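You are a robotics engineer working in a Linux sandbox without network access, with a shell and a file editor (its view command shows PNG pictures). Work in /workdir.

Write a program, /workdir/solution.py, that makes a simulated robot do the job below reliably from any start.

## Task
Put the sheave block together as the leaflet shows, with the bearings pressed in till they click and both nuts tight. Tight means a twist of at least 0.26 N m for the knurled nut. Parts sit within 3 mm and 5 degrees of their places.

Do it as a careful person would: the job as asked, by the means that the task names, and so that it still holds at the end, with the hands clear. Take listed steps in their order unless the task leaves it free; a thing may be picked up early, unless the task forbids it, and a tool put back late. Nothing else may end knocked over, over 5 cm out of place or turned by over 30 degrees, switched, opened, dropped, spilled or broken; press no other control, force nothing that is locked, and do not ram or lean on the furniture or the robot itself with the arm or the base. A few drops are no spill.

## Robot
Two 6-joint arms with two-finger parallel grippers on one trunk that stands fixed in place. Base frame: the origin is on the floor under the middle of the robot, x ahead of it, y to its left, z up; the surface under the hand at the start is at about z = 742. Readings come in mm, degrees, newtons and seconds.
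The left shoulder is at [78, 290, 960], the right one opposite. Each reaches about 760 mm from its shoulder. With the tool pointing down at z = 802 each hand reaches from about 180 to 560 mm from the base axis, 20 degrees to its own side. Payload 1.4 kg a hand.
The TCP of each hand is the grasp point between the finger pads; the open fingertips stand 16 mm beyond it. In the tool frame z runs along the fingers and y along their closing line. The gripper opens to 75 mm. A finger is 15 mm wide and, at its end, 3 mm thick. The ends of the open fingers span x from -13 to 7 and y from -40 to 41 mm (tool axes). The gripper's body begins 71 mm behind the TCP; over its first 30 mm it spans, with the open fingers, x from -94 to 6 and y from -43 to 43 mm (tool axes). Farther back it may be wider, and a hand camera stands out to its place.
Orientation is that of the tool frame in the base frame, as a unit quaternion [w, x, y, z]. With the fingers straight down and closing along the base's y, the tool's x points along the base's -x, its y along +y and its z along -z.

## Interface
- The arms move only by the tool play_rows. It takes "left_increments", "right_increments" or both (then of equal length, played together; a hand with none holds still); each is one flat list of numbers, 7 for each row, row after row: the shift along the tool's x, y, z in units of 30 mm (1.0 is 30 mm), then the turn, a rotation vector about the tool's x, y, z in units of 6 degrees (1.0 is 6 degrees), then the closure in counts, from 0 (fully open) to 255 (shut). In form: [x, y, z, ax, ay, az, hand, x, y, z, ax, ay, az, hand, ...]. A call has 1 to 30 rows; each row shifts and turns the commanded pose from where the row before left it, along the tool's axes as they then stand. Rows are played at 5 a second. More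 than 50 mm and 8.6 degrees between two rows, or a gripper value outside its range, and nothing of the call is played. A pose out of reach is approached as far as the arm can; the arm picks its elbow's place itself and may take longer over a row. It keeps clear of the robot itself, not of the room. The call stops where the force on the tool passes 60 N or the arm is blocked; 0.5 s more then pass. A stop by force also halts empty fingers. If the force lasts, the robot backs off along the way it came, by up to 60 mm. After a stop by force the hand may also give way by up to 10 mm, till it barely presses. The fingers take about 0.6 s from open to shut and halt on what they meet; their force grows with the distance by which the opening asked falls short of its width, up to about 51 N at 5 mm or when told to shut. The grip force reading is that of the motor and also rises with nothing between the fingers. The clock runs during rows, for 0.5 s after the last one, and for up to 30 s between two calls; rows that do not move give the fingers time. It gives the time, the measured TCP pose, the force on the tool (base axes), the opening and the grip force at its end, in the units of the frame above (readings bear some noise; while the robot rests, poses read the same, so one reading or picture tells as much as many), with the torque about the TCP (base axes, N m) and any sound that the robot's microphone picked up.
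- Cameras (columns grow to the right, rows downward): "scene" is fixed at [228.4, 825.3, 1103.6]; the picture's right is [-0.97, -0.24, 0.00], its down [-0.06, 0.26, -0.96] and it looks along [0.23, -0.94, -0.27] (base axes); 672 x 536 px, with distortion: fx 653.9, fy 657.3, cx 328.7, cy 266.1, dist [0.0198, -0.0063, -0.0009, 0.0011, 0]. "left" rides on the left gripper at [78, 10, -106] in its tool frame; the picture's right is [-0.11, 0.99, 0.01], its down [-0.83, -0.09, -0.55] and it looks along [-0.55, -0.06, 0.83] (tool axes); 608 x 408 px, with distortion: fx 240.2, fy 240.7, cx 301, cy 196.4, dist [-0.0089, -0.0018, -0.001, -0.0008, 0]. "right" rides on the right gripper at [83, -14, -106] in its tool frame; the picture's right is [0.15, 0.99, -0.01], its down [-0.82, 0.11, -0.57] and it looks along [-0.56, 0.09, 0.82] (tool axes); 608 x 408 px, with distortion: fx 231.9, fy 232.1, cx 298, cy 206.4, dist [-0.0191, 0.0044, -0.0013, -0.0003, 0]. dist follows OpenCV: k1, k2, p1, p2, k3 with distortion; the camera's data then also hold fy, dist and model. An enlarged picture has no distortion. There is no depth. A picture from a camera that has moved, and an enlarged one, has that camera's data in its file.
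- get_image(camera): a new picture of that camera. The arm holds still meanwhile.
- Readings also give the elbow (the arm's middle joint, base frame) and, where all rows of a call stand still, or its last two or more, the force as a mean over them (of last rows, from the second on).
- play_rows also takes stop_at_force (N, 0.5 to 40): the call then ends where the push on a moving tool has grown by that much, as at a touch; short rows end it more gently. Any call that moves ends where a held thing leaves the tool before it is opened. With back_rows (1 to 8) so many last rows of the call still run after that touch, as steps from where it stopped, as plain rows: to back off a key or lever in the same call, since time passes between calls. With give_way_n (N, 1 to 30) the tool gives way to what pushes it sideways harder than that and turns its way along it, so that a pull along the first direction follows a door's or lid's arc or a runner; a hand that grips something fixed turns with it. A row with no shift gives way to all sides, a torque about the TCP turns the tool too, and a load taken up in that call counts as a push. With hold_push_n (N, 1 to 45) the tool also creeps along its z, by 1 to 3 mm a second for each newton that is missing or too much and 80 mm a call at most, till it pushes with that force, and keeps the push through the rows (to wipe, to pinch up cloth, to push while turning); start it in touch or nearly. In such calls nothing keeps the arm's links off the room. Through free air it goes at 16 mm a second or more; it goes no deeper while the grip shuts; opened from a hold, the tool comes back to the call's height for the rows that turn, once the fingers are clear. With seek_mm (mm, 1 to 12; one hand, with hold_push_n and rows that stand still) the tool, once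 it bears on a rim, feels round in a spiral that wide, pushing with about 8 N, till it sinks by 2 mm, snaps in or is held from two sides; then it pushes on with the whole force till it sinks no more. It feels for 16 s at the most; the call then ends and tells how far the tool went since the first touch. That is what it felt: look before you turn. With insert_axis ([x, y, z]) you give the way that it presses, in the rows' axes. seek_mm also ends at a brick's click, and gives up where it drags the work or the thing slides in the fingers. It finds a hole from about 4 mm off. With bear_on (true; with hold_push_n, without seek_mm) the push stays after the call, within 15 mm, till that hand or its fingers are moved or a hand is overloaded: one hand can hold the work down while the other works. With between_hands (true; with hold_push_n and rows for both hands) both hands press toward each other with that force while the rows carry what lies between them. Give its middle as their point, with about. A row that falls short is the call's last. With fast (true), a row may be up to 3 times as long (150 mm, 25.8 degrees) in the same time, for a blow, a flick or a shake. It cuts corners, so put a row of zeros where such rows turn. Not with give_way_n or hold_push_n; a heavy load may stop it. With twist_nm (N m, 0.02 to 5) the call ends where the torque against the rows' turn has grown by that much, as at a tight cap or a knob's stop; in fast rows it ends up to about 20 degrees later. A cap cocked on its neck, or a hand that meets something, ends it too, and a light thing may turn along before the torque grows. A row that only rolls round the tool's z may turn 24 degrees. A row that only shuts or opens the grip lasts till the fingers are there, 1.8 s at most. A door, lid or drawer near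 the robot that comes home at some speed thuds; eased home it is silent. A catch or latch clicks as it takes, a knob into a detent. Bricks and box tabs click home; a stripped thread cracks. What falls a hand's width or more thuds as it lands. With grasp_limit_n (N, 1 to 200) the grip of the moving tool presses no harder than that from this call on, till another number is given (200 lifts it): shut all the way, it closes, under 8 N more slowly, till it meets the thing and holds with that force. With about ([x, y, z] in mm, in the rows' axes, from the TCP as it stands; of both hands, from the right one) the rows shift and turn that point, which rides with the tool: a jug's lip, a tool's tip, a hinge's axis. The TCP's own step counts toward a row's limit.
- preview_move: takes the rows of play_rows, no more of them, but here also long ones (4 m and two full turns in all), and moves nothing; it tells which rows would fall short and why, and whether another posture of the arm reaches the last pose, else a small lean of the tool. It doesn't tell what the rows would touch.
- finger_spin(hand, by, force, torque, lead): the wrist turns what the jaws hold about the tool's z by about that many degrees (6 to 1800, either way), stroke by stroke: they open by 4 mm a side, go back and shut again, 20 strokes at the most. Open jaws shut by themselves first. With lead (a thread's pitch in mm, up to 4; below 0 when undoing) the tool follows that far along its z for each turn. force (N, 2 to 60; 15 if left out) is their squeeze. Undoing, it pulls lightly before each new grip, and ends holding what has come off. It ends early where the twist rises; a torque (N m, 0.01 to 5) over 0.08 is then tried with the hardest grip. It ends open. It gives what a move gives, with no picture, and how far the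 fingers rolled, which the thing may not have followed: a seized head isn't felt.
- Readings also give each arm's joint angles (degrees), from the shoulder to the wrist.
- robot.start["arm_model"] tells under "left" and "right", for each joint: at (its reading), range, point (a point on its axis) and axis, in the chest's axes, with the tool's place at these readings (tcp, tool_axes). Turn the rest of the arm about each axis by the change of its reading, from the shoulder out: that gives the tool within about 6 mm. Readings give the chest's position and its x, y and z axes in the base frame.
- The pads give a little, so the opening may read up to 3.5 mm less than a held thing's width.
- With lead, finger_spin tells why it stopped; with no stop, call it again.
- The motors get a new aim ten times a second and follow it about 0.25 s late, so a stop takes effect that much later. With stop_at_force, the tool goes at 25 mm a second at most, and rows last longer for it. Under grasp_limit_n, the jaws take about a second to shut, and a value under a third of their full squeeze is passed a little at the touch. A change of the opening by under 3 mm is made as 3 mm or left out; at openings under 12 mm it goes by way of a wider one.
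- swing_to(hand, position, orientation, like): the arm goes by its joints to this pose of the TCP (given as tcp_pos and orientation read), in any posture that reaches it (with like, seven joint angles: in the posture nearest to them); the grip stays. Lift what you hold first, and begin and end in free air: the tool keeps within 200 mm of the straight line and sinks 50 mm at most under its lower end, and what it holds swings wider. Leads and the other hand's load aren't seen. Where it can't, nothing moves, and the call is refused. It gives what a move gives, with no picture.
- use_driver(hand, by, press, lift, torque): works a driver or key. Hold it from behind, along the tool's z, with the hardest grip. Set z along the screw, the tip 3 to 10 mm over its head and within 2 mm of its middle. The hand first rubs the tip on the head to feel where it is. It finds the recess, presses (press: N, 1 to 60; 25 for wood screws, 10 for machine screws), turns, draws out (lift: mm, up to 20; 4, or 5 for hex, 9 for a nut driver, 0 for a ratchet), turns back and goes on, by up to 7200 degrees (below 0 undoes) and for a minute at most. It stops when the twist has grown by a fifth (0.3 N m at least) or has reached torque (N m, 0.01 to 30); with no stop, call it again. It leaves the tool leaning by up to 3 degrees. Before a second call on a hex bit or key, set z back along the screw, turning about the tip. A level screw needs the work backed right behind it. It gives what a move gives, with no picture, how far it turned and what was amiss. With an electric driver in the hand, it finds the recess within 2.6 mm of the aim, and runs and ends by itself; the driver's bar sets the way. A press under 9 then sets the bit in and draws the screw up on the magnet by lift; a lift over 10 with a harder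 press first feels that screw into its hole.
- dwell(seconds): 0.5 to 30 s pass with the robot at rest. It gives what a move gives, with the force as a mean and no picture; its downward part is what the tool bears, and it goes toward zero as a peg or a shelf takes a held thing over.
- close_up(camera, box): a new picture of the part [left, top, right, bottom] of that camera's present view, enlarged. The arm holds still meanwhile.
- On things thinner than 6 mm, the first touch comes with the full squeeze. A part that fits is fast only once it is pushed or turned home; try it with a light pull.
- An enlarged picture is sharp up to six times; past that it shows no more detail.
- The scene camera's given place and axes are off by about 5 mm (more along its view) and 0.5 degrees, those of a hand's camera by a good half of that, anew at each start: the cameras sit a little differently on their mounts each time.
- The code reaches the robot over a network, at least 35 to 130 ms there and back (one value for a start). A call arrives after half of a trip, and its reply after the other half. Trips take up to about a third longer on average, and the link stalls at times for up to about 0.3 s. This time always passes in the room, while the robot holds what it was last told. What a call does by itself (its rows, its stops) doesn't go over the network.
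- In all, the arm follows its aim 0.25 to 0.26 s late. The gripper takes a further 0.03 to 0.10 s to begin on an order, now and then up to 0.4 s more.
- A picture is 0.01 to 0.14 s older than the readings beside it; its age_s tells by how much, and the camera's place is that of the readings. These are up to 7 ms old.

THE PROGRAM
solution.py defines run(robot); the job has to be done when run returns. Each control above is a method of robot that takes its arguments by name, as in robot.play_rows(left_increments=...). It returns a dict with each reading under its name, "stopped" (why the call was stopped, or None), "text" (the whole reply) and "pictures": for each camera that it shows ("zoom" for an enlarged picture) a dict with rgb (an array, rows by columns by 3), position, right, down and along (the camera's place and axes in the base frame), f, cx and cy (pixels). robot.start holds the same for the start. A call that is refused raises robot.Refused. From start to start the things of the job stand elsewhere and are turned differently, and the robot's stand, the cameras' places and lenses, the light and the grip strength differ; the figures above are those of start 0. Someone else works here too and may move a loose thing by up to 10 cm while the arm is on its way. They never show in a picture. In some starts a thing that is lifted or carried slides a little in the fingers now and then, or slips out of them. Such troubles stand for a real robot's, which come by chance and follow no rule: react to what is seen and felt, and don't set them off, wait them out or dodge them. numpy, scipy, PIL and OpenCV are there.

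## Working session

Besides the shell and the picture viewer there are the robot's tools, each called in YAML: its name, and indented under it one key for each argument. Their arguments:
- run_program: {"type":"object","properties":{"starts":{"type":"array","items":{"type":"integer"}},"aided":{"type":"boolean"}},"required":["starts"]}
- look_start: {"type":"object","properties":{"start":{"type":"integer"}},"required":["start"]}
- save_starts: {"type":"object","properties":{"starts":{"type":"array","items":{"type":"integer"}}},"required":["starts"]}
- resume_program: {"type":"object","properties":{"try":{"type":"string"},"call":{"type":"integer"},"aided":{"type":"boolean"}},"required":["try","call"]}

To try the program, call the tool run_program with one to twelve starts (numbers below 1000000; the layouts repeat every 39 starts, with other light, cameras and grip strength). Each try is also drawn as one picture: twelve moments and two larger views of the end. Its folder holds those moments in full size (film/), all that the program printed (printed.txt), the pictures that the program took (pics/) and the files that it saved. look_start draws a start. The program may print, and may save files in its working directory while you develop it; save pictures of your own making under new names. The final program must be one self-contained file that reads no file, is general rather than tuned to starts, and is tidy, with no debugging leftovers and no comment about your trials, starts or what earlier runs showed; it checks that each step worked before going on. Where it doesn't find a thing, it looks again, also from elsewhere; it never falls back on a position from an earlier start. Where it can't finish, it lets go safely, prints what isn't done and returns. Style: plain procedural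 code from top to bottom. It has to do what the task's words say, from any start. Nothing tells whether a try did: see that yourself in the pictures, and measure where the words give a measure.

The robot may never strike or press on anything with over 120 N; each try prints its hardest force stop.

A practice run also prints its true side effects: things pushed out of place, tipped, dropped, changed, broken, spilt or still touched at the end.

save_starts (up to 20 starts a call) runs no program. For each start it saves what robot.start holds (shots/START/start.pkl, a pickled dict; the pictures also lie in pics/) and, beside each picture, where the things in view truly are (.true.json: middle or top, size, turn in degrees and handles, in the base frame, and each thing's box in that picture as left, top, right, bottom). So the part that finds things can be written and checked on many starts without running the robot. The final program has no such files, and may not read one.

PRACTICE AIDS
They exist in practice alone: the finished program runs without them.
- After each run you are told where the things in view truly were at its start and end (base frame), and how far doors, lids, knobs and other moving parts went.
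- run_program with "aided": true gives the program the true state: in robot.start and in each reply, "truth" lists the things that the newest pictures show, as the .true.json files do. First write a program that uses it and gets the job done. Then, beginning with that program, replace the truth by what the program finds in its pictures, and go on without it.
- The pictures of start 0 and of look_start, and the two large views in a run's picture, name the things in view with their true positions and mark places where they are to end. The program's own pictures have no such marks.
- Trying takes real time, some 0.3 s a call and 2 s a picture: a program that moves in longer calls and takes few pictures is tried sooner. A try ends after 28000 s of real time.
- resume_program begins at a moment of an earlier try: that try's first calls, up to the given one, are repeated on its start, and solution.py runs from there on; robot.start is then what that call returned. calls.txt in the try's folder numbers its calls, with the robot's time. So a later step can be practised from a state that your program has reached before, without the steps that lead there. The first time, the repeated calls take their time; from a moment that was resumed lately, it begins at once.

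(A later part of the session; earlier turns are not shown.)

```bash
cd /workdir
mkdir -p src && cat > src/10_core.py <<'E'
"""Puts the sheave block together with two soft arms and their hand cameras.

Lengths are in mm and angles in radians, unless a name or a comment says otherwise.
A pose is a 4 x 4 matrix in the base frame. All that is known about the robot and
the work is kept in one dict, `job`, which every step reads and updates.
"""
import cv2
import numpy as np
from scipy.optimize import least_squares
from scipy.spatial.transform import Rotation

DEG = np.pi / 180
UP = np.array([0.0, 0.0, 1.0])

# ---------------------------------------------------------------- the robot
SHOULDER = np.array([60.0, 300.0, 960.0])   # on the first axis of the left arm
SHOULDER_OUT, UPPER_ARM, FOREARM, ELBOW_STEP, WRIST = 20.0, 264.0, 245.0, 60.0, 74.0
WRIST_TO_TCP = np.array([44.0, 0.0, 166.0])
JOINT_LOW = np.array([-100, -60, 30, -80, -70, -113]) * DEG    # ranges less a margin
JOINT_HIGH = np.array([100, 112, 168, 83, 70, 113]) * DEG
JOINT_LAG = np.array([0.3, 0.8, 0.6, 0.55, 0.5, 0.5]) * DEG    # first guess of the friction
JOINT_STIFFNESS = np.array([80, 80, 80, 10, 10, 10]) * 1000.0  # N mm per radian
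FULL_GAP = 75.0
PINCH = np.array([1.0, 0.0, 11.0])          # the point of the pads that holds a part
FINGER = [(16, -6, 3), (-9, -28, 8), (-44, -70, 22), (-50, -96, 24), (-65, -96, 24)]
FINGER_FRONT = 6.5                          # FINGER: z, x of the back edge, thickness
TABLE_GUESS = 742.0

# Errors of an arm: joint zeros, camera shift and turn, sag (shoulder, elbow, wrist), play.
ERROR_MEAN = np.r_[np.zeros(12), np.array([0.045, 0.045, 0.5, 0.14]) * DEG]
ERROR_SPREAD = np.r_[np.array([1, 1, 1, 3, 3, 3]) * DEG, 3, 3, 3,
                     np.array([0.4, 0.4, 0.4, 0.03, 0.03, 0.3, 0.07]) * DEG]


class Trouble(Exception):
    """A step did not work; its text says what was seen or felt."""


# ---------------------------------------------------------------- geometry
def turn(axis, angle):
    c, s = np.cos(angle), np.sin(angle)
    if axis == "x":
        return np.array([[1, 0, 0], [0, c, -s], [0, s, c]])
    if axis == "y":
        return np.array([[c, 0, s], [0, 1, 0], [-s, 0, c]])
    return np.array([[c, -s, 0], [s, c, 0], [0, 0, 1]])


def make_pose(position, rotation=None):
    pose = np.eye(4)
    pose[:3, 3] = position
    if rotation is not None:
        pose[:3, :3] = rotation
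    return pose


def small_pose(six):
    return make_pose(six[:3], cv2.Rodrigues(np.array(six[3:6], float))[0])


def apply(pose, points):
    return np.asarray(points, float) @ pose[:3, :3].T + pose[:3, 3]


def invert(pose):
    return make_pose(-pose[:3, :3].T @ pose[:3, 3], pose[:3, :3].T)


def shifted(pose, shift):
    return make_pose(pose[:3, 3] + shift, pose[:3, :3])


def unit(vectors):
    return vectors / (np.linalg.norm(vectors, axis=-1, keepdims=True) + 1e-12)


def wrap(angle, period=2 * np.pi):
    return (angle + period / 2) % period - period / 2


def yaw_of(pose):
    return np.arctan2(pose[1, 0], pose[0, 0])


def hand_pose(point, heading, tilt):
    """The tool with its pinch at `point`, its pads upright, leaning by `tilt` toward `heading`."""
    rotation = turn("z", heading) @ turn("y", np.pi - tilt)
    return make_pose(point - rotation @ PINCH, rotation)


def hand_angles(pose):
    heading = np.arctan2(-pose[0, 1], pose[1, 1])
    along = turn("z", -heading) @ pose[:3, 2]
    return heading, np.arctan2(along[0], -along[2])


def hand_hulls(gap):
    """Corners of the convex pieces of the fingers and of the gripper's body, in the tool frame."""
    hulls = [[(x, y, z) for x in (-94, 7) for y in (-44, 44) for z in (-101, -60)]]
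    for side in (-1, 1):
        for piece in zip(FINGER, FINGER[1:]):
            hulls.append([(x, side * (gap / 2 + y), z) for z, back, thick in piece
                          for x in (back, FINGER_FRONT) for y in (0, thick)])
    return np.array(hulls, float)


# ---------------------------------------------------------------- kinematics
def chain(arm, q):
    """The tool's pose, a point on each joint's axis, and the axes."""
    r0 = turn("z", q[0])
    r1, r2, r3 = (r0 @ turn("y", pitch) for pitch in np.cumsum(q[1:4]))
    r5 = r3 @ turn("x", -q[4]) @ turn("z", -q[5])
    p1 = arm["base"] + SHOULDER_OUT * r0[:, 0]
    p2 = p1 + UPPER_ARM * r1[:, 2]
    p3 = p2 + FOREARM * r2[:, 2] - ELBOW_STEP * r2[:, 0]
    p4 = p3 + WRIST * r3[:, 2]
    return (make_pose(p4 + r5 @ WRIST_TO_TCP, r5), np.array([arm["base"], p1, p2, p3, p4, p4]),
            np.array([UP, r0[:, 1], r0[:, 1], r0[:, 1], -r3[:, 0], -r5[:, 2]]))


def jacobian(arm, q, point):
    _, points, axes = chain(arm, q)
    return np.vstack([np.cross(axes, point - points).T, axes.T])


def solve_joints(arm, pose):
    """The joints of a faultless arm at this pose; out of reach, the elbow is straight."""
    wrist = pose[:3, 3] - pose[:3, :3] @ WRIST_TO_TCP - arm["base"]
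    swivel = np.arctan2(wrist[1], wrist[0])
    rest = turn("z", -swivel) @ pose[:3, :3]
    pitch = np.arctan2(rest[0, 2], rest[2, 2]) % (2 * np.pi)
    sway = np.arcsin(np.clip(rest[1, 2], -1, 1))
    rest = (turn("y", pitch) @ turn("x", -sway)).T @ rest
    out = np.hypot(wrist[0], wrist[1]) - SHOULDER_OUT - WRIST * np.sin(pitch)
    up = wrist[2] - WRIST * np.cos(pitch)
    fore = np.hypot(FOREARM, ELBOW_STEP)
    cosine = np.clip((out**2 + up**2 - UPPER_ARM**2 - fore**2) / (2 * UPPER_ARM * fore), -1, 1)
    bend = np.arccos(cosine)
    shoulder = np.arctan2(out, up) - np.arctan2(fore * np.sin(bend), UPPER_ARM + fore * cosine)
    elbow = bend + np.arctan2(ELBOW_STEP, FOREARM)
    return np.array([swivel, shoulder, elbow, pitch - shoulder - elbow, sway, -yaw_of(rest)])


def joint_errors(arm, q, play, errors):
    """How far the links stand from what the motors read."""
    tool, points, axes = chain(arm, q)
    masses = np.array([0, 1.2, 1.0, 0.45, 0.4, 0.7])
    centres = np.vstack([(points[:5] + points[1:]) / 2, apply(tool, [-34, 0, -86])])
    carried = np.cumsum(masses[::-1])[::-1, None]
    lever = np.cumsum((masses[:, None] * centres)[::-1], axis=0)[::-1] - carried * points
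    load = 0.00981 * (lever[:, 0] * axes[:, 1] - lever[:, 1] * axes[:, 0])
    slack = errors[15] * np.array([1, 0, 0, 0.2, 0.35, 0.3])
    return errors[:6] + errors[[12, 12, 13, 14, 14, 14]] * load - slack * play


def true_pose(arm, q, play, errors):
    return chain(arm, q + joint_errors(arm, q, play, errors))[0]


def tool_pose(arm):
    return true_pose(arm, arm["q"], arm["play"], arm["errors"])


def camera_mount(arm):
    return arm["mount"] @ small_pose(arm["errors"][6:12])


def joints_for(arm, pose, play=0.0):
    """The motor angles at which the tool truly has this pose."""
    q = solve_joints(arm, pose)
    return q - joint_errors(arm, q - arm["errors"][:6], play, arm["errors"])


def joint_room(arm, pose):
    """The least angle that any joint has left at this pose; below zero it is out of reach."""
    q = solve_joints(arm, pose) - arm["errors"][:6]
    return min(np.min(q - JOINT_LOW), np.min(JOINT_HIGH - q))


def bearing_from(arm, point):
    return np.arctan2(point[1] - arm["base"][1], point[0] - arm["base"][0])


# ---------------------------------------------------------------- readings
def read_pose(reply, name):
    w, x, y, z = reply[name + "_orientation"]
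    return make_pose(reply[name + "_tcp_pos"], Rotation.from_quat([x, y, z, w]).as_matrix())


def read_camera(picture):
    axes = np.array([picture["right"], picture["down"], picture["along"]]).T
    return make_pose(picture["position"], Rotation.from_matrix(axes).as_matrix())


def read_joints(arm, reply):
    """The joint angles, sharpened by the tool's pose, which is given more finely."""
    a, side = reply[arm["name"] + "_joint angles"], arm["side"]
    q = np.array([-side * a[0], a[1], a[3], a[4], side * (a[5] - 90), side * a[6]]) * DEG
    tool, read = chain(arm, q)[0], read_pose(reply, arm["name"])
    miss = np.r_[read[:3, 3] - tool[:3, 3],
                 Rotation.from_matrix(read[:3, :3] @ tool[:3, :3].T).as_rotvec()]
    weight = np.array([0.01] * 3 + [1.0] * 3)
    rows = np.vstack([jacobian(arm, q, tool[:3, 3]) * weight[:, None], np.eye(6)])
    return q + np.linalg.lstsq(rows, np.r_[miss * weight, np.zeros(6)], rcond=None)[0]


def take_readings(job, reply):
    for arm in job["arms"]:
        q = read_joints(arm, reply)
        arm["play"] = np.clip(arm["play"] + (q - arm["q"]) / (0.15 * DEG), -1, 1)
        arm["q"], arm["gap"] = q, reply[arm["name"] + "_finger_gap"]
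    job["reply"] = reply


def new_job(robot):
    job = {"robot": robot, "arms": [], "table": TABLE_GUESS, "things": []}
    for name, side in (("left", 1), ("right", -1)):
        arm = {"name": name, "side": side, "base": SHOULDER * [1, side, 1],
               "errors": ERROR_MEAN.copy(), "play": np.zeros(6), "lag": JOINT_LAG.copy(),
               "droop": np.zeros(6), "grip": FULL_GAP, "held": None}
        arm["q"] = arm["aim"] = read_joints(arm, robot.start)
        arm["mount"] = invert(chain(arm, arm["q"])[0]) @ read_camera(robot.start["pictures"][name])
        job["arms"].append(arm)
    take_readings(job, robot.start)
    return job


# ---------------------------------------------------------------- moving
def swing(job, arm, q):
    """Goes by the joints; afterward the commanded pose is known exactly."""
    pose = chain(arm, q)[0]
    x, y, z, w = Rotation.from_matrix(pose[:3, :3]).as_quat().tolist()
    take_readings(job, job["robot"].swing_to(hand=arm["name"], position=pose[:3, 3].tolist(),
                                             orientation=[w, x, y, z]))
    arm["aim"] = q


def play(job, arm, aims, grips=None):
    """Commands these motor angles and openings, one row for each, or more for a long step."""
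    rows, pose = [], chain(arm, arm["aim"])[0]
    for aim, grip in zip(aims, grips or [arm["grip"]] * len(aims)):
        step = invert(pose) @ chain(arm, aim)[0]
        angle = Rotation.from_matrix(step[:3, :3]).magnitude()
        count = 1 + int(max(np.linalg.norm(step[:3, 3]) / 45, angle / (8.2 * DEG)))
        for q in np.linspace(arm["aim"], aim, count + 1)[1:]:
            step = invert(pose) @ chain(arm, q)[0]
            pose = pose @ step
            rows.append(np.r_[step[:3, 3] / 30,
                              Rotation.from_matrix(step[:3, :3]).as_rotvec() / (6 * DEG),
                              round(255 * (1 - min(grip, FULL_GAP) / FULL_GAP))])
        arm["aim"], arm["grip"] = aim, grip
    for first in range(0, len(rows), 30):
        numbers = np.ravel(rows[first:first + 30]).tolist()
        reply = job["robot"].play_rows(**{arm["name"] + "_increments": numbers})
        take_readings(job, reply)
        if reply["stopped"]:
            swing(job, arm, arm["q"])
            raise Trouble(f"the {arm['name']} arm stopped: {reply['stopped']}")


def set_grip(job, arm, gap):
    play(job, arm, [arm["aim"]] * 2, [gap] * 2)


def lead(arm, poses):
    """Motor aims that take the tool through these poses, ahead of it by the joints' friction."""
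    aims, last = [], arm["q"] - joints_for(arm, tool_pose(arm), arm["play"])
    last = last + joints_for(arm, tool_pose(arm))
    way = np.clip((arm["aim"] + arm["droop"] - arm["q"]) / arm["lag"], -1, 1)
    for pose in poses:
        q = joints_for(arm, pose)
        way = np.clip(way + (q - last) / (0.12 * DEG), -1, 1)
        aims.append(joints_for(arm, pose, way) + way * arm["lag"] - arm["droop"])
        last = q
    return aims, way


def line(start, end, step):
    """Poses along a straight line, at most `step` apart, which slow down toward the end."""
    first, last = (np.r_[apply(pose, PINCH), hand_angles(pose)] for pose in (start, end))
    change = last - first
    count = max(np.linalg.norm(change[:3]) / step, np.linalg.norm(change[3:]) / (7 * DEG))
    shares = np.linspace(0, 1, int(count) + 2)[1:]
    if count > 2:
        shares = np.r_[shares[:-1], 1 - 0.3 * shares[0], 1]
    sways = [Rotation.from_matrix(hand_pose(0, *v[3:])[:3, :3].T @ pose[:3, :3]).as_rotvec()
             for v, pose in ((first, start), (last, end))]
    poses = []
    for share in shares:
        v = first + share * change
        sway = small_pose(np.r_[0, 0, 0, sways[0] + share * (sways[1] - sways[0])])
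        poses.append(hand_pose(v[:3], v[3], v[4]) @ make_pose(PINCH) @ sway @ make_pose(-PINCH))
    return poses


def move(job, arm, *corners, step=30.0):
    """Moves through free air along straight lines, and learns the friction from the miss."""
    poses, before = [tool_pose(arm)], arm["q"]
    for corner in corners:
        poses += line(poses[-1], corner, step)
    aims, way = lead(arm, poses[1:])
    play(job, arm, [np.clip(aim, JOINT_LOW - 4 * DEG, JOINT_HIGH + 4 * DEG) for aim in aims])
    miss = np.clip(arm["q"] - joints_for(arm, poses[-1], way), -DEG, DEG)
    miss *= (np.abs(arm["q"] - before) > 2 * DEG) & (np.abs(way) == 1)
    arm["lag"] = np.clip(arm["lag"] - 0.1 * miss * way, 0.4 * JOINT_LAG, 3 * JOINT_LAG)
    arm["droop"] = arm["droop"] + 0.1 * miss


E
cat > src/20_pics.py <<'E'
# ---------------------------------------------------------------- pictures
def project(view, points):
    local = apply(invert(view["camera"]), points)
    return view["f"] * local[..., :2] / np.maximum(local[..., 2:], 1.0) + view["centre"]


def take_picture(job, arm, box=None):
    """A picture of the hand's camera, free of distortion; with a box, that part enlarged."""
    if box is None:
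        picture = job["robot"].get_image(camera=arm["name"])["pictures"][arm["name"]]
        f, cx, cy = picture["f"], picture["cx"], picture["cy"]
        rgb = cv2.undistort(picture["rgb"], np.array([[f, 0, cx], [0, picture["fy"], cy], [0, 0, 1]]),
                            np.array(picture["dist"], float), None,
                            np.array([[f, 0, cx], [0, f, cy], [0, 0, 1]]))
    else:
        reply = job["robot"].close_up(camera=arm["name"], box=[float(side) for side in box])
        picture = reply["pictures"]["zoom"]
        rgb = picture["rgb"]
    view = {"rgb": rgb, "f": picture["f"], "centre": np.array([picture["cx"], picture["cy"]]),
            "arm": arm, "q": arm["q"], "play": arm["play"], "gap": arm["gap"]}
    place_view(view)
    return view


def place_view(view):
    """Works out where the camera stood and which pixels the hand leaves free."""
    arm = view["arm"]
    view["tool"] = true_pose(arm, view["q"], view["play"], arm["errors"])
    view["camera"] = view["tool"] @ camera_mount(arm)
    free = np.ones(view["rgb"].shape[:2], np.uint8)
    for corners in hand_hulls(view["gap"]):
        pixels = project(view, apply(view["tool"], corners))
        cv2.fillConvexPoly(free, cv2.convexHull(np.round(pixels).astype(np.int32)), 0)
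    margin = 1 + 2 * int(view["f"] * (0.008 if "tips" in arm else 0.04) + 1)
    view["free"] = cv2.erode(free, np.ones((margin, margin), np.uint8))


def wide_view(job, arm, tool):
    """What the hand's camera would take in with the tool at this pose."""
    picture = job["robot"].start["pictures"][arm["name"]]
    return {"camera": tool @ camera_mount(arm), "f": picture["f"],
            "centre": np.array([picture["cx"], picture["cy"]]),
            "size": np.array(picture["rgb"].shape[1::-1])}


def zoom_on(job, arm, points, margin):
    """An enlarged picture that holds these points with a margin (mm) round them."""
    wide = wide_view(job, arm, tool_pose(arm))
    points = np.atleast_2d(points)
    pixels, size = np.clip(project(wide, points), 0, wide["size"]), wide["size"]
    pad = margin * wide["f"] / np.linalg.norm(points - wide["camera"][:3, 3], axis=1).mean()
    half = size * np.clip(np.max((np.ptp(pixels, axis=0) + 2 * pad) / size), 1 / 6, 0.8) / 2
    middle = np.clip((pixels.min(axis=0) + pixels.max(axis=0)) / 2, half, size - half)
    return take_picture(job, arm, np.r_[middle - half, middle + half])


E
cat > dev/tail_log.py <<'E'


import pickle, time as _time
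class Spy:
    def __init__(s,robot):
        s.r=robot; s.start=robot.start; s.Refused=robot.Refused; s.log=[]; s.n=0
    def __getattr__(s,name):
        def f(**kw):
            t=_time.time(); s.n+=1
            r=getattr(s.r,name)(**kw)
            s.log.append((name,kw,{k:(v if k!='pictures' else {c:{a:b for a,b in p.items() if a!='rgb'} for c,p in v.items()}) for k,v in r.items()},_time.time()-t))
            return r
        return f
    def dump(s):
        st={k:(v if k!='pictures' else {c:{a:b for a,b in p.items() if a!='rgb'} for c,p in v.items()}) for k,v in s.start.items()}
        pickle.dump((st,s.log),open('log.pkl','wb'))
E
cat > dev/tail_survey.py <<'E'
# inward bearing, distance, height, heading, tilt, tiles
LOOKOUTS=[(50,330,1045,-35,18,1),(45,400,1045,20,30,0),(25,250,1040,45,25,0),(15,290,1040,-10,15,1),(0,350,1040,-50,30,0),(-30,310,1040,15,17,1),(-10,230,1050,0,20,0)]
def lookout(arm,b,r,z,h,t):
    b=-arm['side']*b*DEG
    return hand_pose(np.r_[arm['base'][:2]+r*np.array([np.cos(b),np.sin(b)]),z],b-arm['side']*h*DEG,t*DEG)
def run(robot):
    t0=_time.time()
    robot=Spy(robot); job=new_job(robot); V=[]
    def keep(v,tag): V.append(dict(tag=tag,name=v['arm']['name'],jpg=cv2.imencode('.png',v['rgb'])[1] if 0 else None,n=robot.n,**{k:v[k] for k in ['f','centre','q','play','gap']}))
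    wall=[t for t in robot.start['truth'] if 'wall' in t['name']][0]
    for arm in job['arms']: swing(job,arm,joints_for(arm,lookout(arm,*LOOKOUTS[-1][:5])))
    for arm in job['arms']:
        for L in LOOKOUTS:
            move(job,arm,lookout(arm,*L[:5]),step=40); keep(take_picture(job,arm),'high')
            if L[5]:
                for x in (0,190,380):
                    for y in (0,110): keep(take_picture(job,arm,[x,y,x+228,y+153]),'tile')
            else: keep(zoom_on(job,arm,apply(tool_pose(arm),[[6,-45,5],[6,45,5]]),8),'tips')
        c=np.array(wall['centre']);d=np.linalg.norm(c[:2]-arm['base'][:2]);b=bearing_from(arm,c)
        if d<680:
            for r,h,t,z in [(min(d-70,500),0,15,870),(min(d-30,490),70,10,870),(min(d-30,490),-70,10,870),(min(d,580),0,32,860),(330,0,15,880)]:
                move(job,arm,hand_pose(np.r_[arm['base'][:2]+r*np.array([np.cos(b),np.sin(b)]),z],b+h*DEG,t*DEG),step=40); keep(take_picture(job,arm),'low')
                keep(zoom_on(job,arm,[c+[0,110,-30],c-[0,110,30],c+[0,0,35]],20),'plate')
            move(job,arm,lookout(arm,*LOOKOUTS[-1][:5]),step=40)
    pickle.dump(V,open('views.pkl','wb')); robot.dump()
    import os
    print(round(t0)%100000,round(_time.time()-t0),os.cpu_count(),[np.round(a[k]/DEG,2).tolist() for a in job['arms'] for k in ('lag','droop')])
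E
cat src/10_core.py src/20_pics.py dev/tail_log.py dev/tail_survey.py > solution.py; python3 - <<'E'
import sys,pickle; sys.path.insert(0,'/workdir')
from solution import *
class R: start=pickle.load(open('/workdir/shots/0/start.pkl','rb'))
job=new_job(R)
for arm in job['arms']:
    print(np.round(arm['mount'][:3,3],1),[round(joint_room(arm,lookout(arm,*L[:5]))/DEG) for L in LOOKOUTS])
    P=[lookout(arm,*L[:5]) for L in LOOKOUTS[-1:]+LOOKOUTS]+[lookout(arm,35,r,z,h,t) for r,h,t,z in [(500,0,15,870),(490,70,10,870),(490,-70,10,870),(580,0,32,860),(330,0,15,880)]]
    print([round(min(joint_room(arm,p) for p in line(a,b,30))/DEG) for a,b in zip(P,P[1:])])
    T=P[2];q=joints_for(arm,T);print(np.abs(true_pose(arm,q,0,arm['errors'])-T).max())
E
```

```text
[  77.7    9.  -106. ] [3, 19, 6, 5, 9, 7, 7]
[3, 6, 6, 5, 7, 7, 7, 10, 6, 6, 7, 34]
0.03502293658874578
[  82.6  -13.6 -107.7] [3, 19, 6, 5, 9, 7, 7]
[3, 6, 6, 5, 7, 7, 7, 10, 6, 6, 7, 34]
0.03502293658874578
```

run_program:
  starts: [0,3,4,10,20,29]
  aided: true

```text
start 0: the program ran to its end; ended at 77 s after 106 calls; force stops 0; side effects: none; picture: runs/008_start0/film.png
truly, at the start (base frame, mm): pulley wall plate middle [467.0, -6.0, 778.0], turned -85.0 degrees; cover plate middle [352.0, -48.0, 756.0], turned -97.0 degrees; steel pillar middle [366.0, 241.0, 765.0], turned -61.0 degrees; brass spacer middle [543.0, 3.0, 747.0], turned 37.0 degrees; brass spacer middle [378.0, 120.0, 747.0], turned -159.0 degrees; pulley sheave middle [282.0, -273.0, 751.0], turned 160.0 degrees; keeper roller middle [299.0, 81.0, 764.0], turned -18.0 degrees; thick washer middle [515.0, 295.0, 759.0], turned -133.0 degrees; brass spacer middle [405.0, -195.0, 747.0], turned 60.0 degrees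; brass spacer middle [389.0, 190.0, 747.0], turned -15.0 degrees; pulley sheave middle [499.0, -243.0, 751.0], turned 178.0 degrees; keeper roller middle [441.0, 140.0, 764.0], turned 18.0 degrees; thick washer middle [500.0, 233.0, 759.0], turned -120.0 degrees; flanged bearing middle [370.0, -381.0, 750.0], turned 72.0 degrees; knurled nut middle [516.0, -169.0, 749.0], turned 35.0 degrees; flanged bearing middle [449.0, -333.0, 750.0], turned 56.0 degrees
truly, at the end (base frame, mm): pulley wall plate middle [467.0, -6.0, 778.0], turned -85.0 degrees; cover plate middle [352.0, -48.0, 756.0], turned -97.0 degrees; steel pillar middle [366.0, 241.0, 765.0], turned -61.0 degrees; brass spacer middle [543.0, 3.0, 747.0], turned 37.0 degrees; brass spacer middle [378.0, 120.0, 747.0], turned -159.0 degrees; pulley sheave middle [282.0, -273.0, 751.0], turned 160.0 degrees; keeper roller middle [299.0, 81.0, 764.0], turned -18.0 degrees; thick washer middle [515.0, 295.0, 759.0], turned -133.0 degrees; brass spacer middle [405.0, -195.0, 747.0], turned 60.0 degrees; brass spacer middle [389.0, 190.0, 747.0], turned -15.0 degrees; pulley sheave middle [499.0, -243.0, 751.0], turned 178.0 degrees; keeper roller middle [441.0, 140.0, 764.0], turned 18.0 degrees; thick washer middle [500.0, 233.0, 759.0], turned -120.0 degrees; flanged bearing middle [370.0, -381.0, 750.0], turned 72.0 degrees; knurled nut middle [516.0, -169.0, 749.0], turned 35.0 degrees; flanged bearing middle [449.0, -333.0, 750.0], turned 56.0 degrees
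84020 84 2 [[0.27, 0.62, 0.61, 0.46, 0.41, 0.37], [0.07, 0.07, 0.05, 0.06, 0.04, 0.03], [0.35, 0.64, 0.54, 0.63, 0.39, 0.46], [-0.01, -0.01, 0.14, 0.06, -0.04, -0.05]]

start 3: the program ran to its end; ended at 74 s after 106 calls; force stops 0; side effects: none; picture: runs/008_start3/film.png
truly, at the start (base frame, mm): pulley wall plate middle [571.0, -38.0, 776.0], turned -84.0 degrees; cover plate middle [423.0, -19.0, 753.0], turned 101.0 degrees; steel pillar middle [400.0, 149.0, 762.0], turned 148.0 degrees; brass spacer middle [653.0, -330.0, 744.0], turned -84.0 degrees; brass spacer middle [566.0, -290.0, 744.0], turned 140.0 degrees; pulley sheave middle [619.0, -212.0, 748.0], turned -35.0 degrees; keeper roller middle [433.0, 378.0, 762.0], turned 67.0 degrees; thick washer middle [522.0, 302.0, 757.0], turned 72.0 degrees; brass spacer middle [545.0, 156.0, 744.0], turned 155.0 degrees; brass spacer middle [468.0, 91.0, 744.0], turned 139.0 degrees; pulley sheave middle [569.0, -385.0, 748.0], turned 25.0 degrees; keeper roller middle [617.0, 127.0, 762.0], turned -61.0 degrees; thick washer middle [510.0, 243.0, 757.0], turned 116.0 degrees; flanged bearing middle [470.0, -200.0, 747.0], turned -86.0 degrees; knurled nut middle [452.0, -272.0, 746.0], turned -132.0 degrees; flanged bearing middle [364.0, -23.0, 747.0], turned 126.0 degrees
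truly, at the end (base frame, mm): pulley wall plate middle [571.0, -38.0, 776.0], turned -84.0 degrees; cover plate middle [423.0, -19.0, 753.0], turned 101.0 degrees; steel pillar middle [400.0, 149.0, 762.0], turned 148.0 degrees; brass spacer middle [653.0, -330.0, 744.0], turned -84.0 degrees; brass spacer middle [566.0, -290.0, 744.0], turned 140.0 degrees; pulley sheave middle [619.0, -212.0, 748.0], turned -35.0 degrees; keeper roller middle [433.0, 378.0, 762.0], turned 67.0 degrees; thick washer middle [522.0, 302.0, 757.0], turned 72.0 degrees; brass spacer middle [545.0, 156.0, 744.0], turned 155.0 degrees; brass spacer middle [468.0, 91.0, 744.0], turned 139.0 degrees; pulley sheave middle [569.0, -385.0, 748.0], turned 25.0 degrees; keeper roller middle [617.0, 127.0, 762.0], turned -61.0 degrees; thick washer middle [510.0, 243.0, 757.0], turned 116.0 degrees; flanged bearing middle [470.0, -200.0, 747.0], turned -86.0 degrees; knurled nut middle [452.0, -272.0, 746.0], turned -132.0 degrees; flanged bearing middle [364.0, -23.0, 747.0], turned 126.0 degrees
84022 83 2 [[0.3, 0.61, 0.51, 0.4, 0.39, 0.39], [-0.02, 0.08, 0.04, 0.07, -0.01, -0.0], [0.31, 0.63, 0.7, 0.47, 0.46, 0.39], [0.03, -0.12, 0.25, -0.0, -0.05, -0.0]]

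start 4: the program ran to its end; ended at 60 s after 90 calls; force stops 0; side effects: walker leaflet was pushed out of place; picture: runs/008_start4/film.png
truly, at the start (base frame, mm): pulley wall plate middle [448.0, -403.0, 773.0], turned -70.0 degrees; cover plate middle [323.0, -405.0, 751.0], turned 93.0 degrees; steel pillar middle [259.0, -359.0, 760.0], turned -1.0 degrees; brass spacer middle [411.0, 40.0, 742.0], turned -83.0 degrees; brass spacer middle [456.0, -574.0, 742.0], turned 108.0 degrees; pulley sheave middle [426.0, -824.0, 746.0], turned 169.0 degrees; keeper roller middle [365.0, -216.0, 759.0], turned -58.0 degrees; thick washer middle [457.0, -107.0, 754.0], turned -111.0 degrees; brass spacer middle [374.0, -594.0, 742.0], turned 94.0 degrees; brass spacer middle [509.0, -369.0, 742.0], turned 149.0 degrees; pulley sheave middle [456.0, -632.0, 746.0], turned 174.0 degrees; keeper roller middle [429.0, -261.0, 759.0], turned 165.0 degrees; thick washer middle [438.0, -160.0, 754.0], turned 84.0 degrees; flanged bearing middle [323.0, -251.0, 745.0], turned 36.0 degrees; knurled nut middle [335.0, -767.0, 744.0], turned 114.0 degrees; flanged bearing middle [409.0, -580.0, 745.0], turned 75.0 degrees
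truly, at the end (base frame, mm): pulley wall plate middle [448.0, -403.0, 773.0], turned -70.0 degrees; cover plate middle [323.0, -405.0, 751.0], turned 93.0 degrees; steel pillar middle [259.0, -359.0, 760.0], turned -1.0 degrees; brass spacer middle [411.0, 40.0, 742.0], turned -83.0 degrees; brass spacer middle [456.0, -574.0, 742.0], turned 108.0 degrees; pulley sheave middle [426.0, -824.0, 746.0], turned 169.0 degrees; keeper roller middle [365.0, -216.0, 759.0], turned -58.0 degrees; thick washer middle [457.0, -107.0, 754.0], turned -111.0 degrees; brass spacer middle [374.0, -594.0, 742.0], turned 94.0 degrees; brass spacer middle [509.0, -369.0, 742.0], turned 149.0 degrees; pulley sheave middle [456.0, -632.0, 746.0], turned 174.0 degrees; keeper roller middle [429.0, -261.0, 759.0], turned 165.0 degrees; thick washer middle [438.0, -160.0, 754.0], turned 84.0 degrees; flanged bearing middle [323.0, -251.0, 745.0], turned 36.0 degrees; knurled nut middle [335.0, -767.0, 744.0], turned 114.0 degrees; flanged bearing middle [409.0, -580.0, 745.0], turned 75.0 degrees
84003 69 2 [[0.22, 0.67, 0.69, 0.55, 0.38, 0.38], [0.08, 0.01, 0.11, -0.01, 0.01, -0.05], [0.3, 0.64, 0.51, 0.49, 0.39, 0.38], [-0.03, -0.04, 0.04, 0.11, 0.01, 0.0]]

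start 10: the program ran to its end; ended at 76 s after 106 calls; force stops 0; side effects: none; picture: runs/008_start10/film.png
truly, at the start (base frame, mm): pulley wall plate middle [543.0, -27.0, 775.0], turned -84.0 degrees; cover plate middle [394.0, -24.0, 753.0], turned 95.0 degrees; steel pillar middle [353.0, 131.0, 762.0], turned -122.0 degrees; brass spacer middle [417.0, 217.0, 744.0], turned -167.0 degrees; brass spacer middle [469.0, 42.0, 744.0], turned -140.0 degrees; pulley sheave middle [457.0, -426.0, 748.0], turned -60.0 degrees; keeper roller middle [485.0, -148.0, 761.0], turned 124.0 degrees; thick washer middle [509.0, 255.0, 756.0], turned -72.0 degrees; brass spacer middle [367.0, 119.0, 744.0], turned -59.0 degrees; brass spacer middle [440.0, 172.0, 744.0], turned -14.0 degrees; pulley sheave middle [485.0, -302.0, 748.0], turned -16.0 degrees; keeper roller middle [463.0, 103.0, 761.0], turned 34.0 degrees; thick washer middle [510.0, 197.0, 756.0], turned -89.0 degrees; flanged bearing middle [382.0, -190.0, 747.0], turned 49.0 degrees; knurled nut middle [450.0, -249.0, 746.0], turned 179.0 degrees; flanged bearing middle [565.0, -319.0, 747.0], turned 88.0 degrees
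truly, at the end (base frame, mm): pulley wall plate middle [543.0, -27.0, 775.0], turned -84.0 degrees; cover plate middle [394.0, -24.0, 753.0], turned 95.0 degrees; steel pillar middle [353.0, 131.0, 762.0], turned -122.0 degrees; brass spacer middle [417.0, 217.0, 744.0], turned -167.0 degrees; brass spacer middle [469.0, 42.0, 744.0], turned -140.0 degrees; pulley sheave middle [457.0, -426.0, 748.0], turned -60.0 degrees; keeper roller middle [485.0, -148.0, 761.0], turned 124.0 degrees; thick washer middle [509.0, 255.0, 756.0], turned -72.0 degrees; brass spacer middle [367.0, 119.0, 744.0], turned -59.0 degrees; brass spacer middle [440.0, 172.0, 744.0], turned -14.0 degrees; pulley sheave middle [485.0, -302.0, 748.0], turned -16.0 degrees; keeper roller middle [463.0, 103.0, 761.0], turned 34.0 degrees; thick washer middle [510.0, 197.0, 756.0], turned -89.0 degrees; flanged bearing middle [382.0, -190.0, 747.0], turned 49.0 degrees; knurled nut middle [450.0, -249.0, 746.0], turned 179.0 degrees; flanged bearing middle [565.0, -319.0, 747.0], turned 88.0 degrees
84002 85 2 [[0.31, 0.69, 0.68, 0.44, 0.42, 0.38], [0.03, -0.03, 0.2, -0.02, 0.04, 0.03], [0.33, 0.83, 0.7, 0.64, 0.45, 0.49], [-0.09, -0.01, 0.18, -0.07, 0.02, 0.08]]

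start 20: the program ran to its end; ended at 74 s after 106 calls; force stops 0; side effects: none; picture: runs/008_start20/film.png
truly, at the start (base frame, mm): pulley wall plate middle [502.0, -14.0, 780.0], turned -116.0 degrees; cover plate middle [337.0, -3.0, 758.0], turned -93.0 degrees; steel pillar middle [438.0, 168.0, 767.0], turned 53.0 degrees; brass spacer middle [412.0, 68.0, 749.0], turned 80.0 degrees; brass spacer middle [301.0, -285.0, 749.0], turned 82.0 degrees; pulley sheave middle [381.0, -224.0, 753.0], turned 62.0 degrees; keeper roller middle [382.0, 119.0, 766.0], turned 16.0 degrees; thick washer middle [529.0, 273.0, 761.0], turned 102.0 degrees; brass spacer middle [354.0, 255.0, 749.0], turned -50.0 degrees; brass spacer middle [363.0, 389.0, 749.0], turned -36.0 degrees; pulley sheave middle [440.0, -341.0, 753.0], turned -29.0 degrees; keeper roller middle [410.0, 261.0, 766.0], turned 25.0 degrees; thick washer middle [523.0, 218.0, 761.0], turned 95.0 degrees; flanged bearing middle [290.0, -143.0, 752.0], turned -126.0 degrees; knurled nut middle [439.0, -152.0, 751.0], turned -119.0 degrees; flanged bearing middle [354.0, -361.0, 752.0], turned 82.0 degrees
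truly, at the end (base frame, mm): pulley wall plate middle [502.0, -14.0, 780.0], turned -116.0 degrees; cover plate middle [337.0, -3.0, 758.0], turned -93.0 degrees; steel pillar middle [438.0, 168.0, 767.0], turned 53.0 degrees; brass spacer middle [412.0, 68.0, 749.0], turned 80.0 degrees; brass spacer middle [301.0, -285.0, 749.0], turned 82.0 degrees; pulley sheave middle [381.0, -224.0, 753.0], turned 62.0 degrees; keeper roller middle [382.0, 119.0, 766.0], turned 16.0 degrees; thick washer middle [529.0, 273.0, 761.0], turned 102.0 degrees; brass spacer middle [354.0, 255.0, 749.0], turned -50.0 degrees; brass spacer middle [363.0, 389.0, 749.0], turned -36.0 degrees; pulley sheave middle [440.0, -341.0, 753.0], turned -29.0 degrees; keeper roller middle [410.0, 261.0, 766.0], turned 25.0 degrees; thick washer middle [523.0, 218.0, 761.0], turned 95.0 degrees; flanged bearing middle [290.0, -143.0, 752.0], turned -126.0 degrees; knurled nut middle [439.0, -152.0, 751.0], turned -119.0 degrees; flanged bearing middle [354.0, -361.0, 752.0], turned 82.0 degrees
84000 82 2 [[0.31, 0.71, 0.67, 0.5, 0.52, 0.44], [-0.01, 0.03, 0.15, -0.03, -0.01, -0.01], [0.28, 0.74, 0.59, 0.5, 0.45, 0.48], [-0.04, 0.0, 0.08, -0.05, -0.05, 0.03]]

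start 29: the program ran to its end; ended at 81 s after 106 calls; force stops 0; side effects: none; picture: runs/008_start29/film.png
truly, at the start (base frame, mm): pulley wall plate middle [591.0, -66.0, 772.0], turned -87.0 degrees; cover plate middle [429.0, -136.0, 750.0], turned 77.0 degrees; steel pillar middle [485.0, 123.0, 759.0], turned -126.0 degrees; brass spacer middle [547.0, 355.0, 741.0], turned -47.0 degrees; brass spacer middle [472.0, -385.0, 741.0], turned 43.0 degrees; pulley sheave middle [565.0, -298.0, 745.0], turned 13.0 degrees; keeper roller middle [426.0, 182.0, 758.0], turned -135.0 degrees; thick washer middle [593.0, 231.0, 754.0], turned -119.0 degrees; brass spacer middle [385.0, -267.0, 741.0], turned -1.0 degrees; brass spacer middle [617.0, 69.0, 741.0], turned 160.0 degrees; pulley sheave middle [478.0, -287.0, 745.0], turned -80.0 degrees; keeper roller middle [488.0, -39.0, 758.0], turned 155.0 degrees; thick washer middle [587.0, 178.0, 754.0], turned -107.0 degrees; flanged bearing middle [505.0, -9.0, 744.0], turned -119.0 degrees; knurled nut middle [517.0, 181.0, 743.0], turned 162.0 degrees; flanged bearing middle [578.0, -416.0, 744.0], turned 154.0 degrees
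truly, at the end (base frame, mm): pulley wall plate middle [591.0, -66.0, 772.0], turned -87.0 degrees; cover plate middle [429.0, -136.0, 750.0], turned 77.0 degrees; steel pillar middle [485.0, 123.0, 759.0], turned -126.0 degrees; brass spacer middle [547.0, 355.0, 741.0], turned -47.0 degrees; brass spacer middle [472.0, -385.0, 741.0], turned 43.0 degrees; pulley sheave middle [565.0, -298.0, 745.0], turned 13.0 degrees; keeper roller middle [426.0, 182.0, 758.0], turned -135.0 degrees; thick washer middle [593.0, 231.0, 754.0], turned -119.0 degrees; brass spacer middle [385.0, -267.0, 741.0], turned -1.0 degrees; brass spacer middle [617.0, 69.0, 741.0], turned 160.0 degrees; pulley sheave middle [478.0, -287.0, 745.0], turned -80.0 degrees; keeper roller middle [488.0, -39.0, 758.0], turned 155.0 degrees; thick washer middle [587.0, 178.0, 754.0], turned -107.0 degrees; flanged bearing middle [505.0, -9.0, 744.0], turned -119.0 degrees; knurled nut middle [517.0, 181.0, 743.0], turned 162.0 degrees; flanged bearing middle [578.0, -416.0, 744.0], turned 154.0 degrees
84001 86 2 [[0.27, 0.59, 0.61, 0.56, 0.48, 0.49], [0.01, 0.1, 0.04, 0.05, 0.02, -0.09], [0.31, 0.7, 0.74, 0.51, 0.47, 0.47], [-0.04, -0.08, 0.09, 0.1, -0.02, 0.0]]
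```

```bash
cd /workdir; df -h . | tail -1; du -sh runs/* | tail -3
```

```text
/dev/vda        252G  1.9G   80G   3% /
37M	runs/008_start29
35M	runs/008_start3
28M	runs/008_start4
```

```bash
cd /workdir && ls && ls src dev runs && wc -l src/* dev/*
```

```text
dev
pics
runs
shots
solution.py
src
start0
tools.py
v
dev:
ba.pkl
ba0.py
base0.py
kin.py
t1.py
t2.py
t3.py
t4.py
t5.py
t6.py
t7.py
tail_log.py
tail_survey.py

runs:
003_start3
004_start0
005_start0
006_start39
007_start0
008_start0
008_start10
008_start20
008_start29
008_start3
008_start4

src:
10_core.py
20_pics.py
     308 src/10_core.py
      56 src/20_pics.py
  140479 dev/ba.pkl
      64 dev/ba0.py
      48 dev/base0.py
      43 dev/kin.py
      14 dev/t1.py
       8 dev/t2.py
       6 dev/t3.py
      47 dev/t4.py
      14 dev/t5.py
      14 dev/t6.py
      12 dev/t7.py
      16 dev/tail_log.py
      27 dev/tail_survey.py
  141156 total
```

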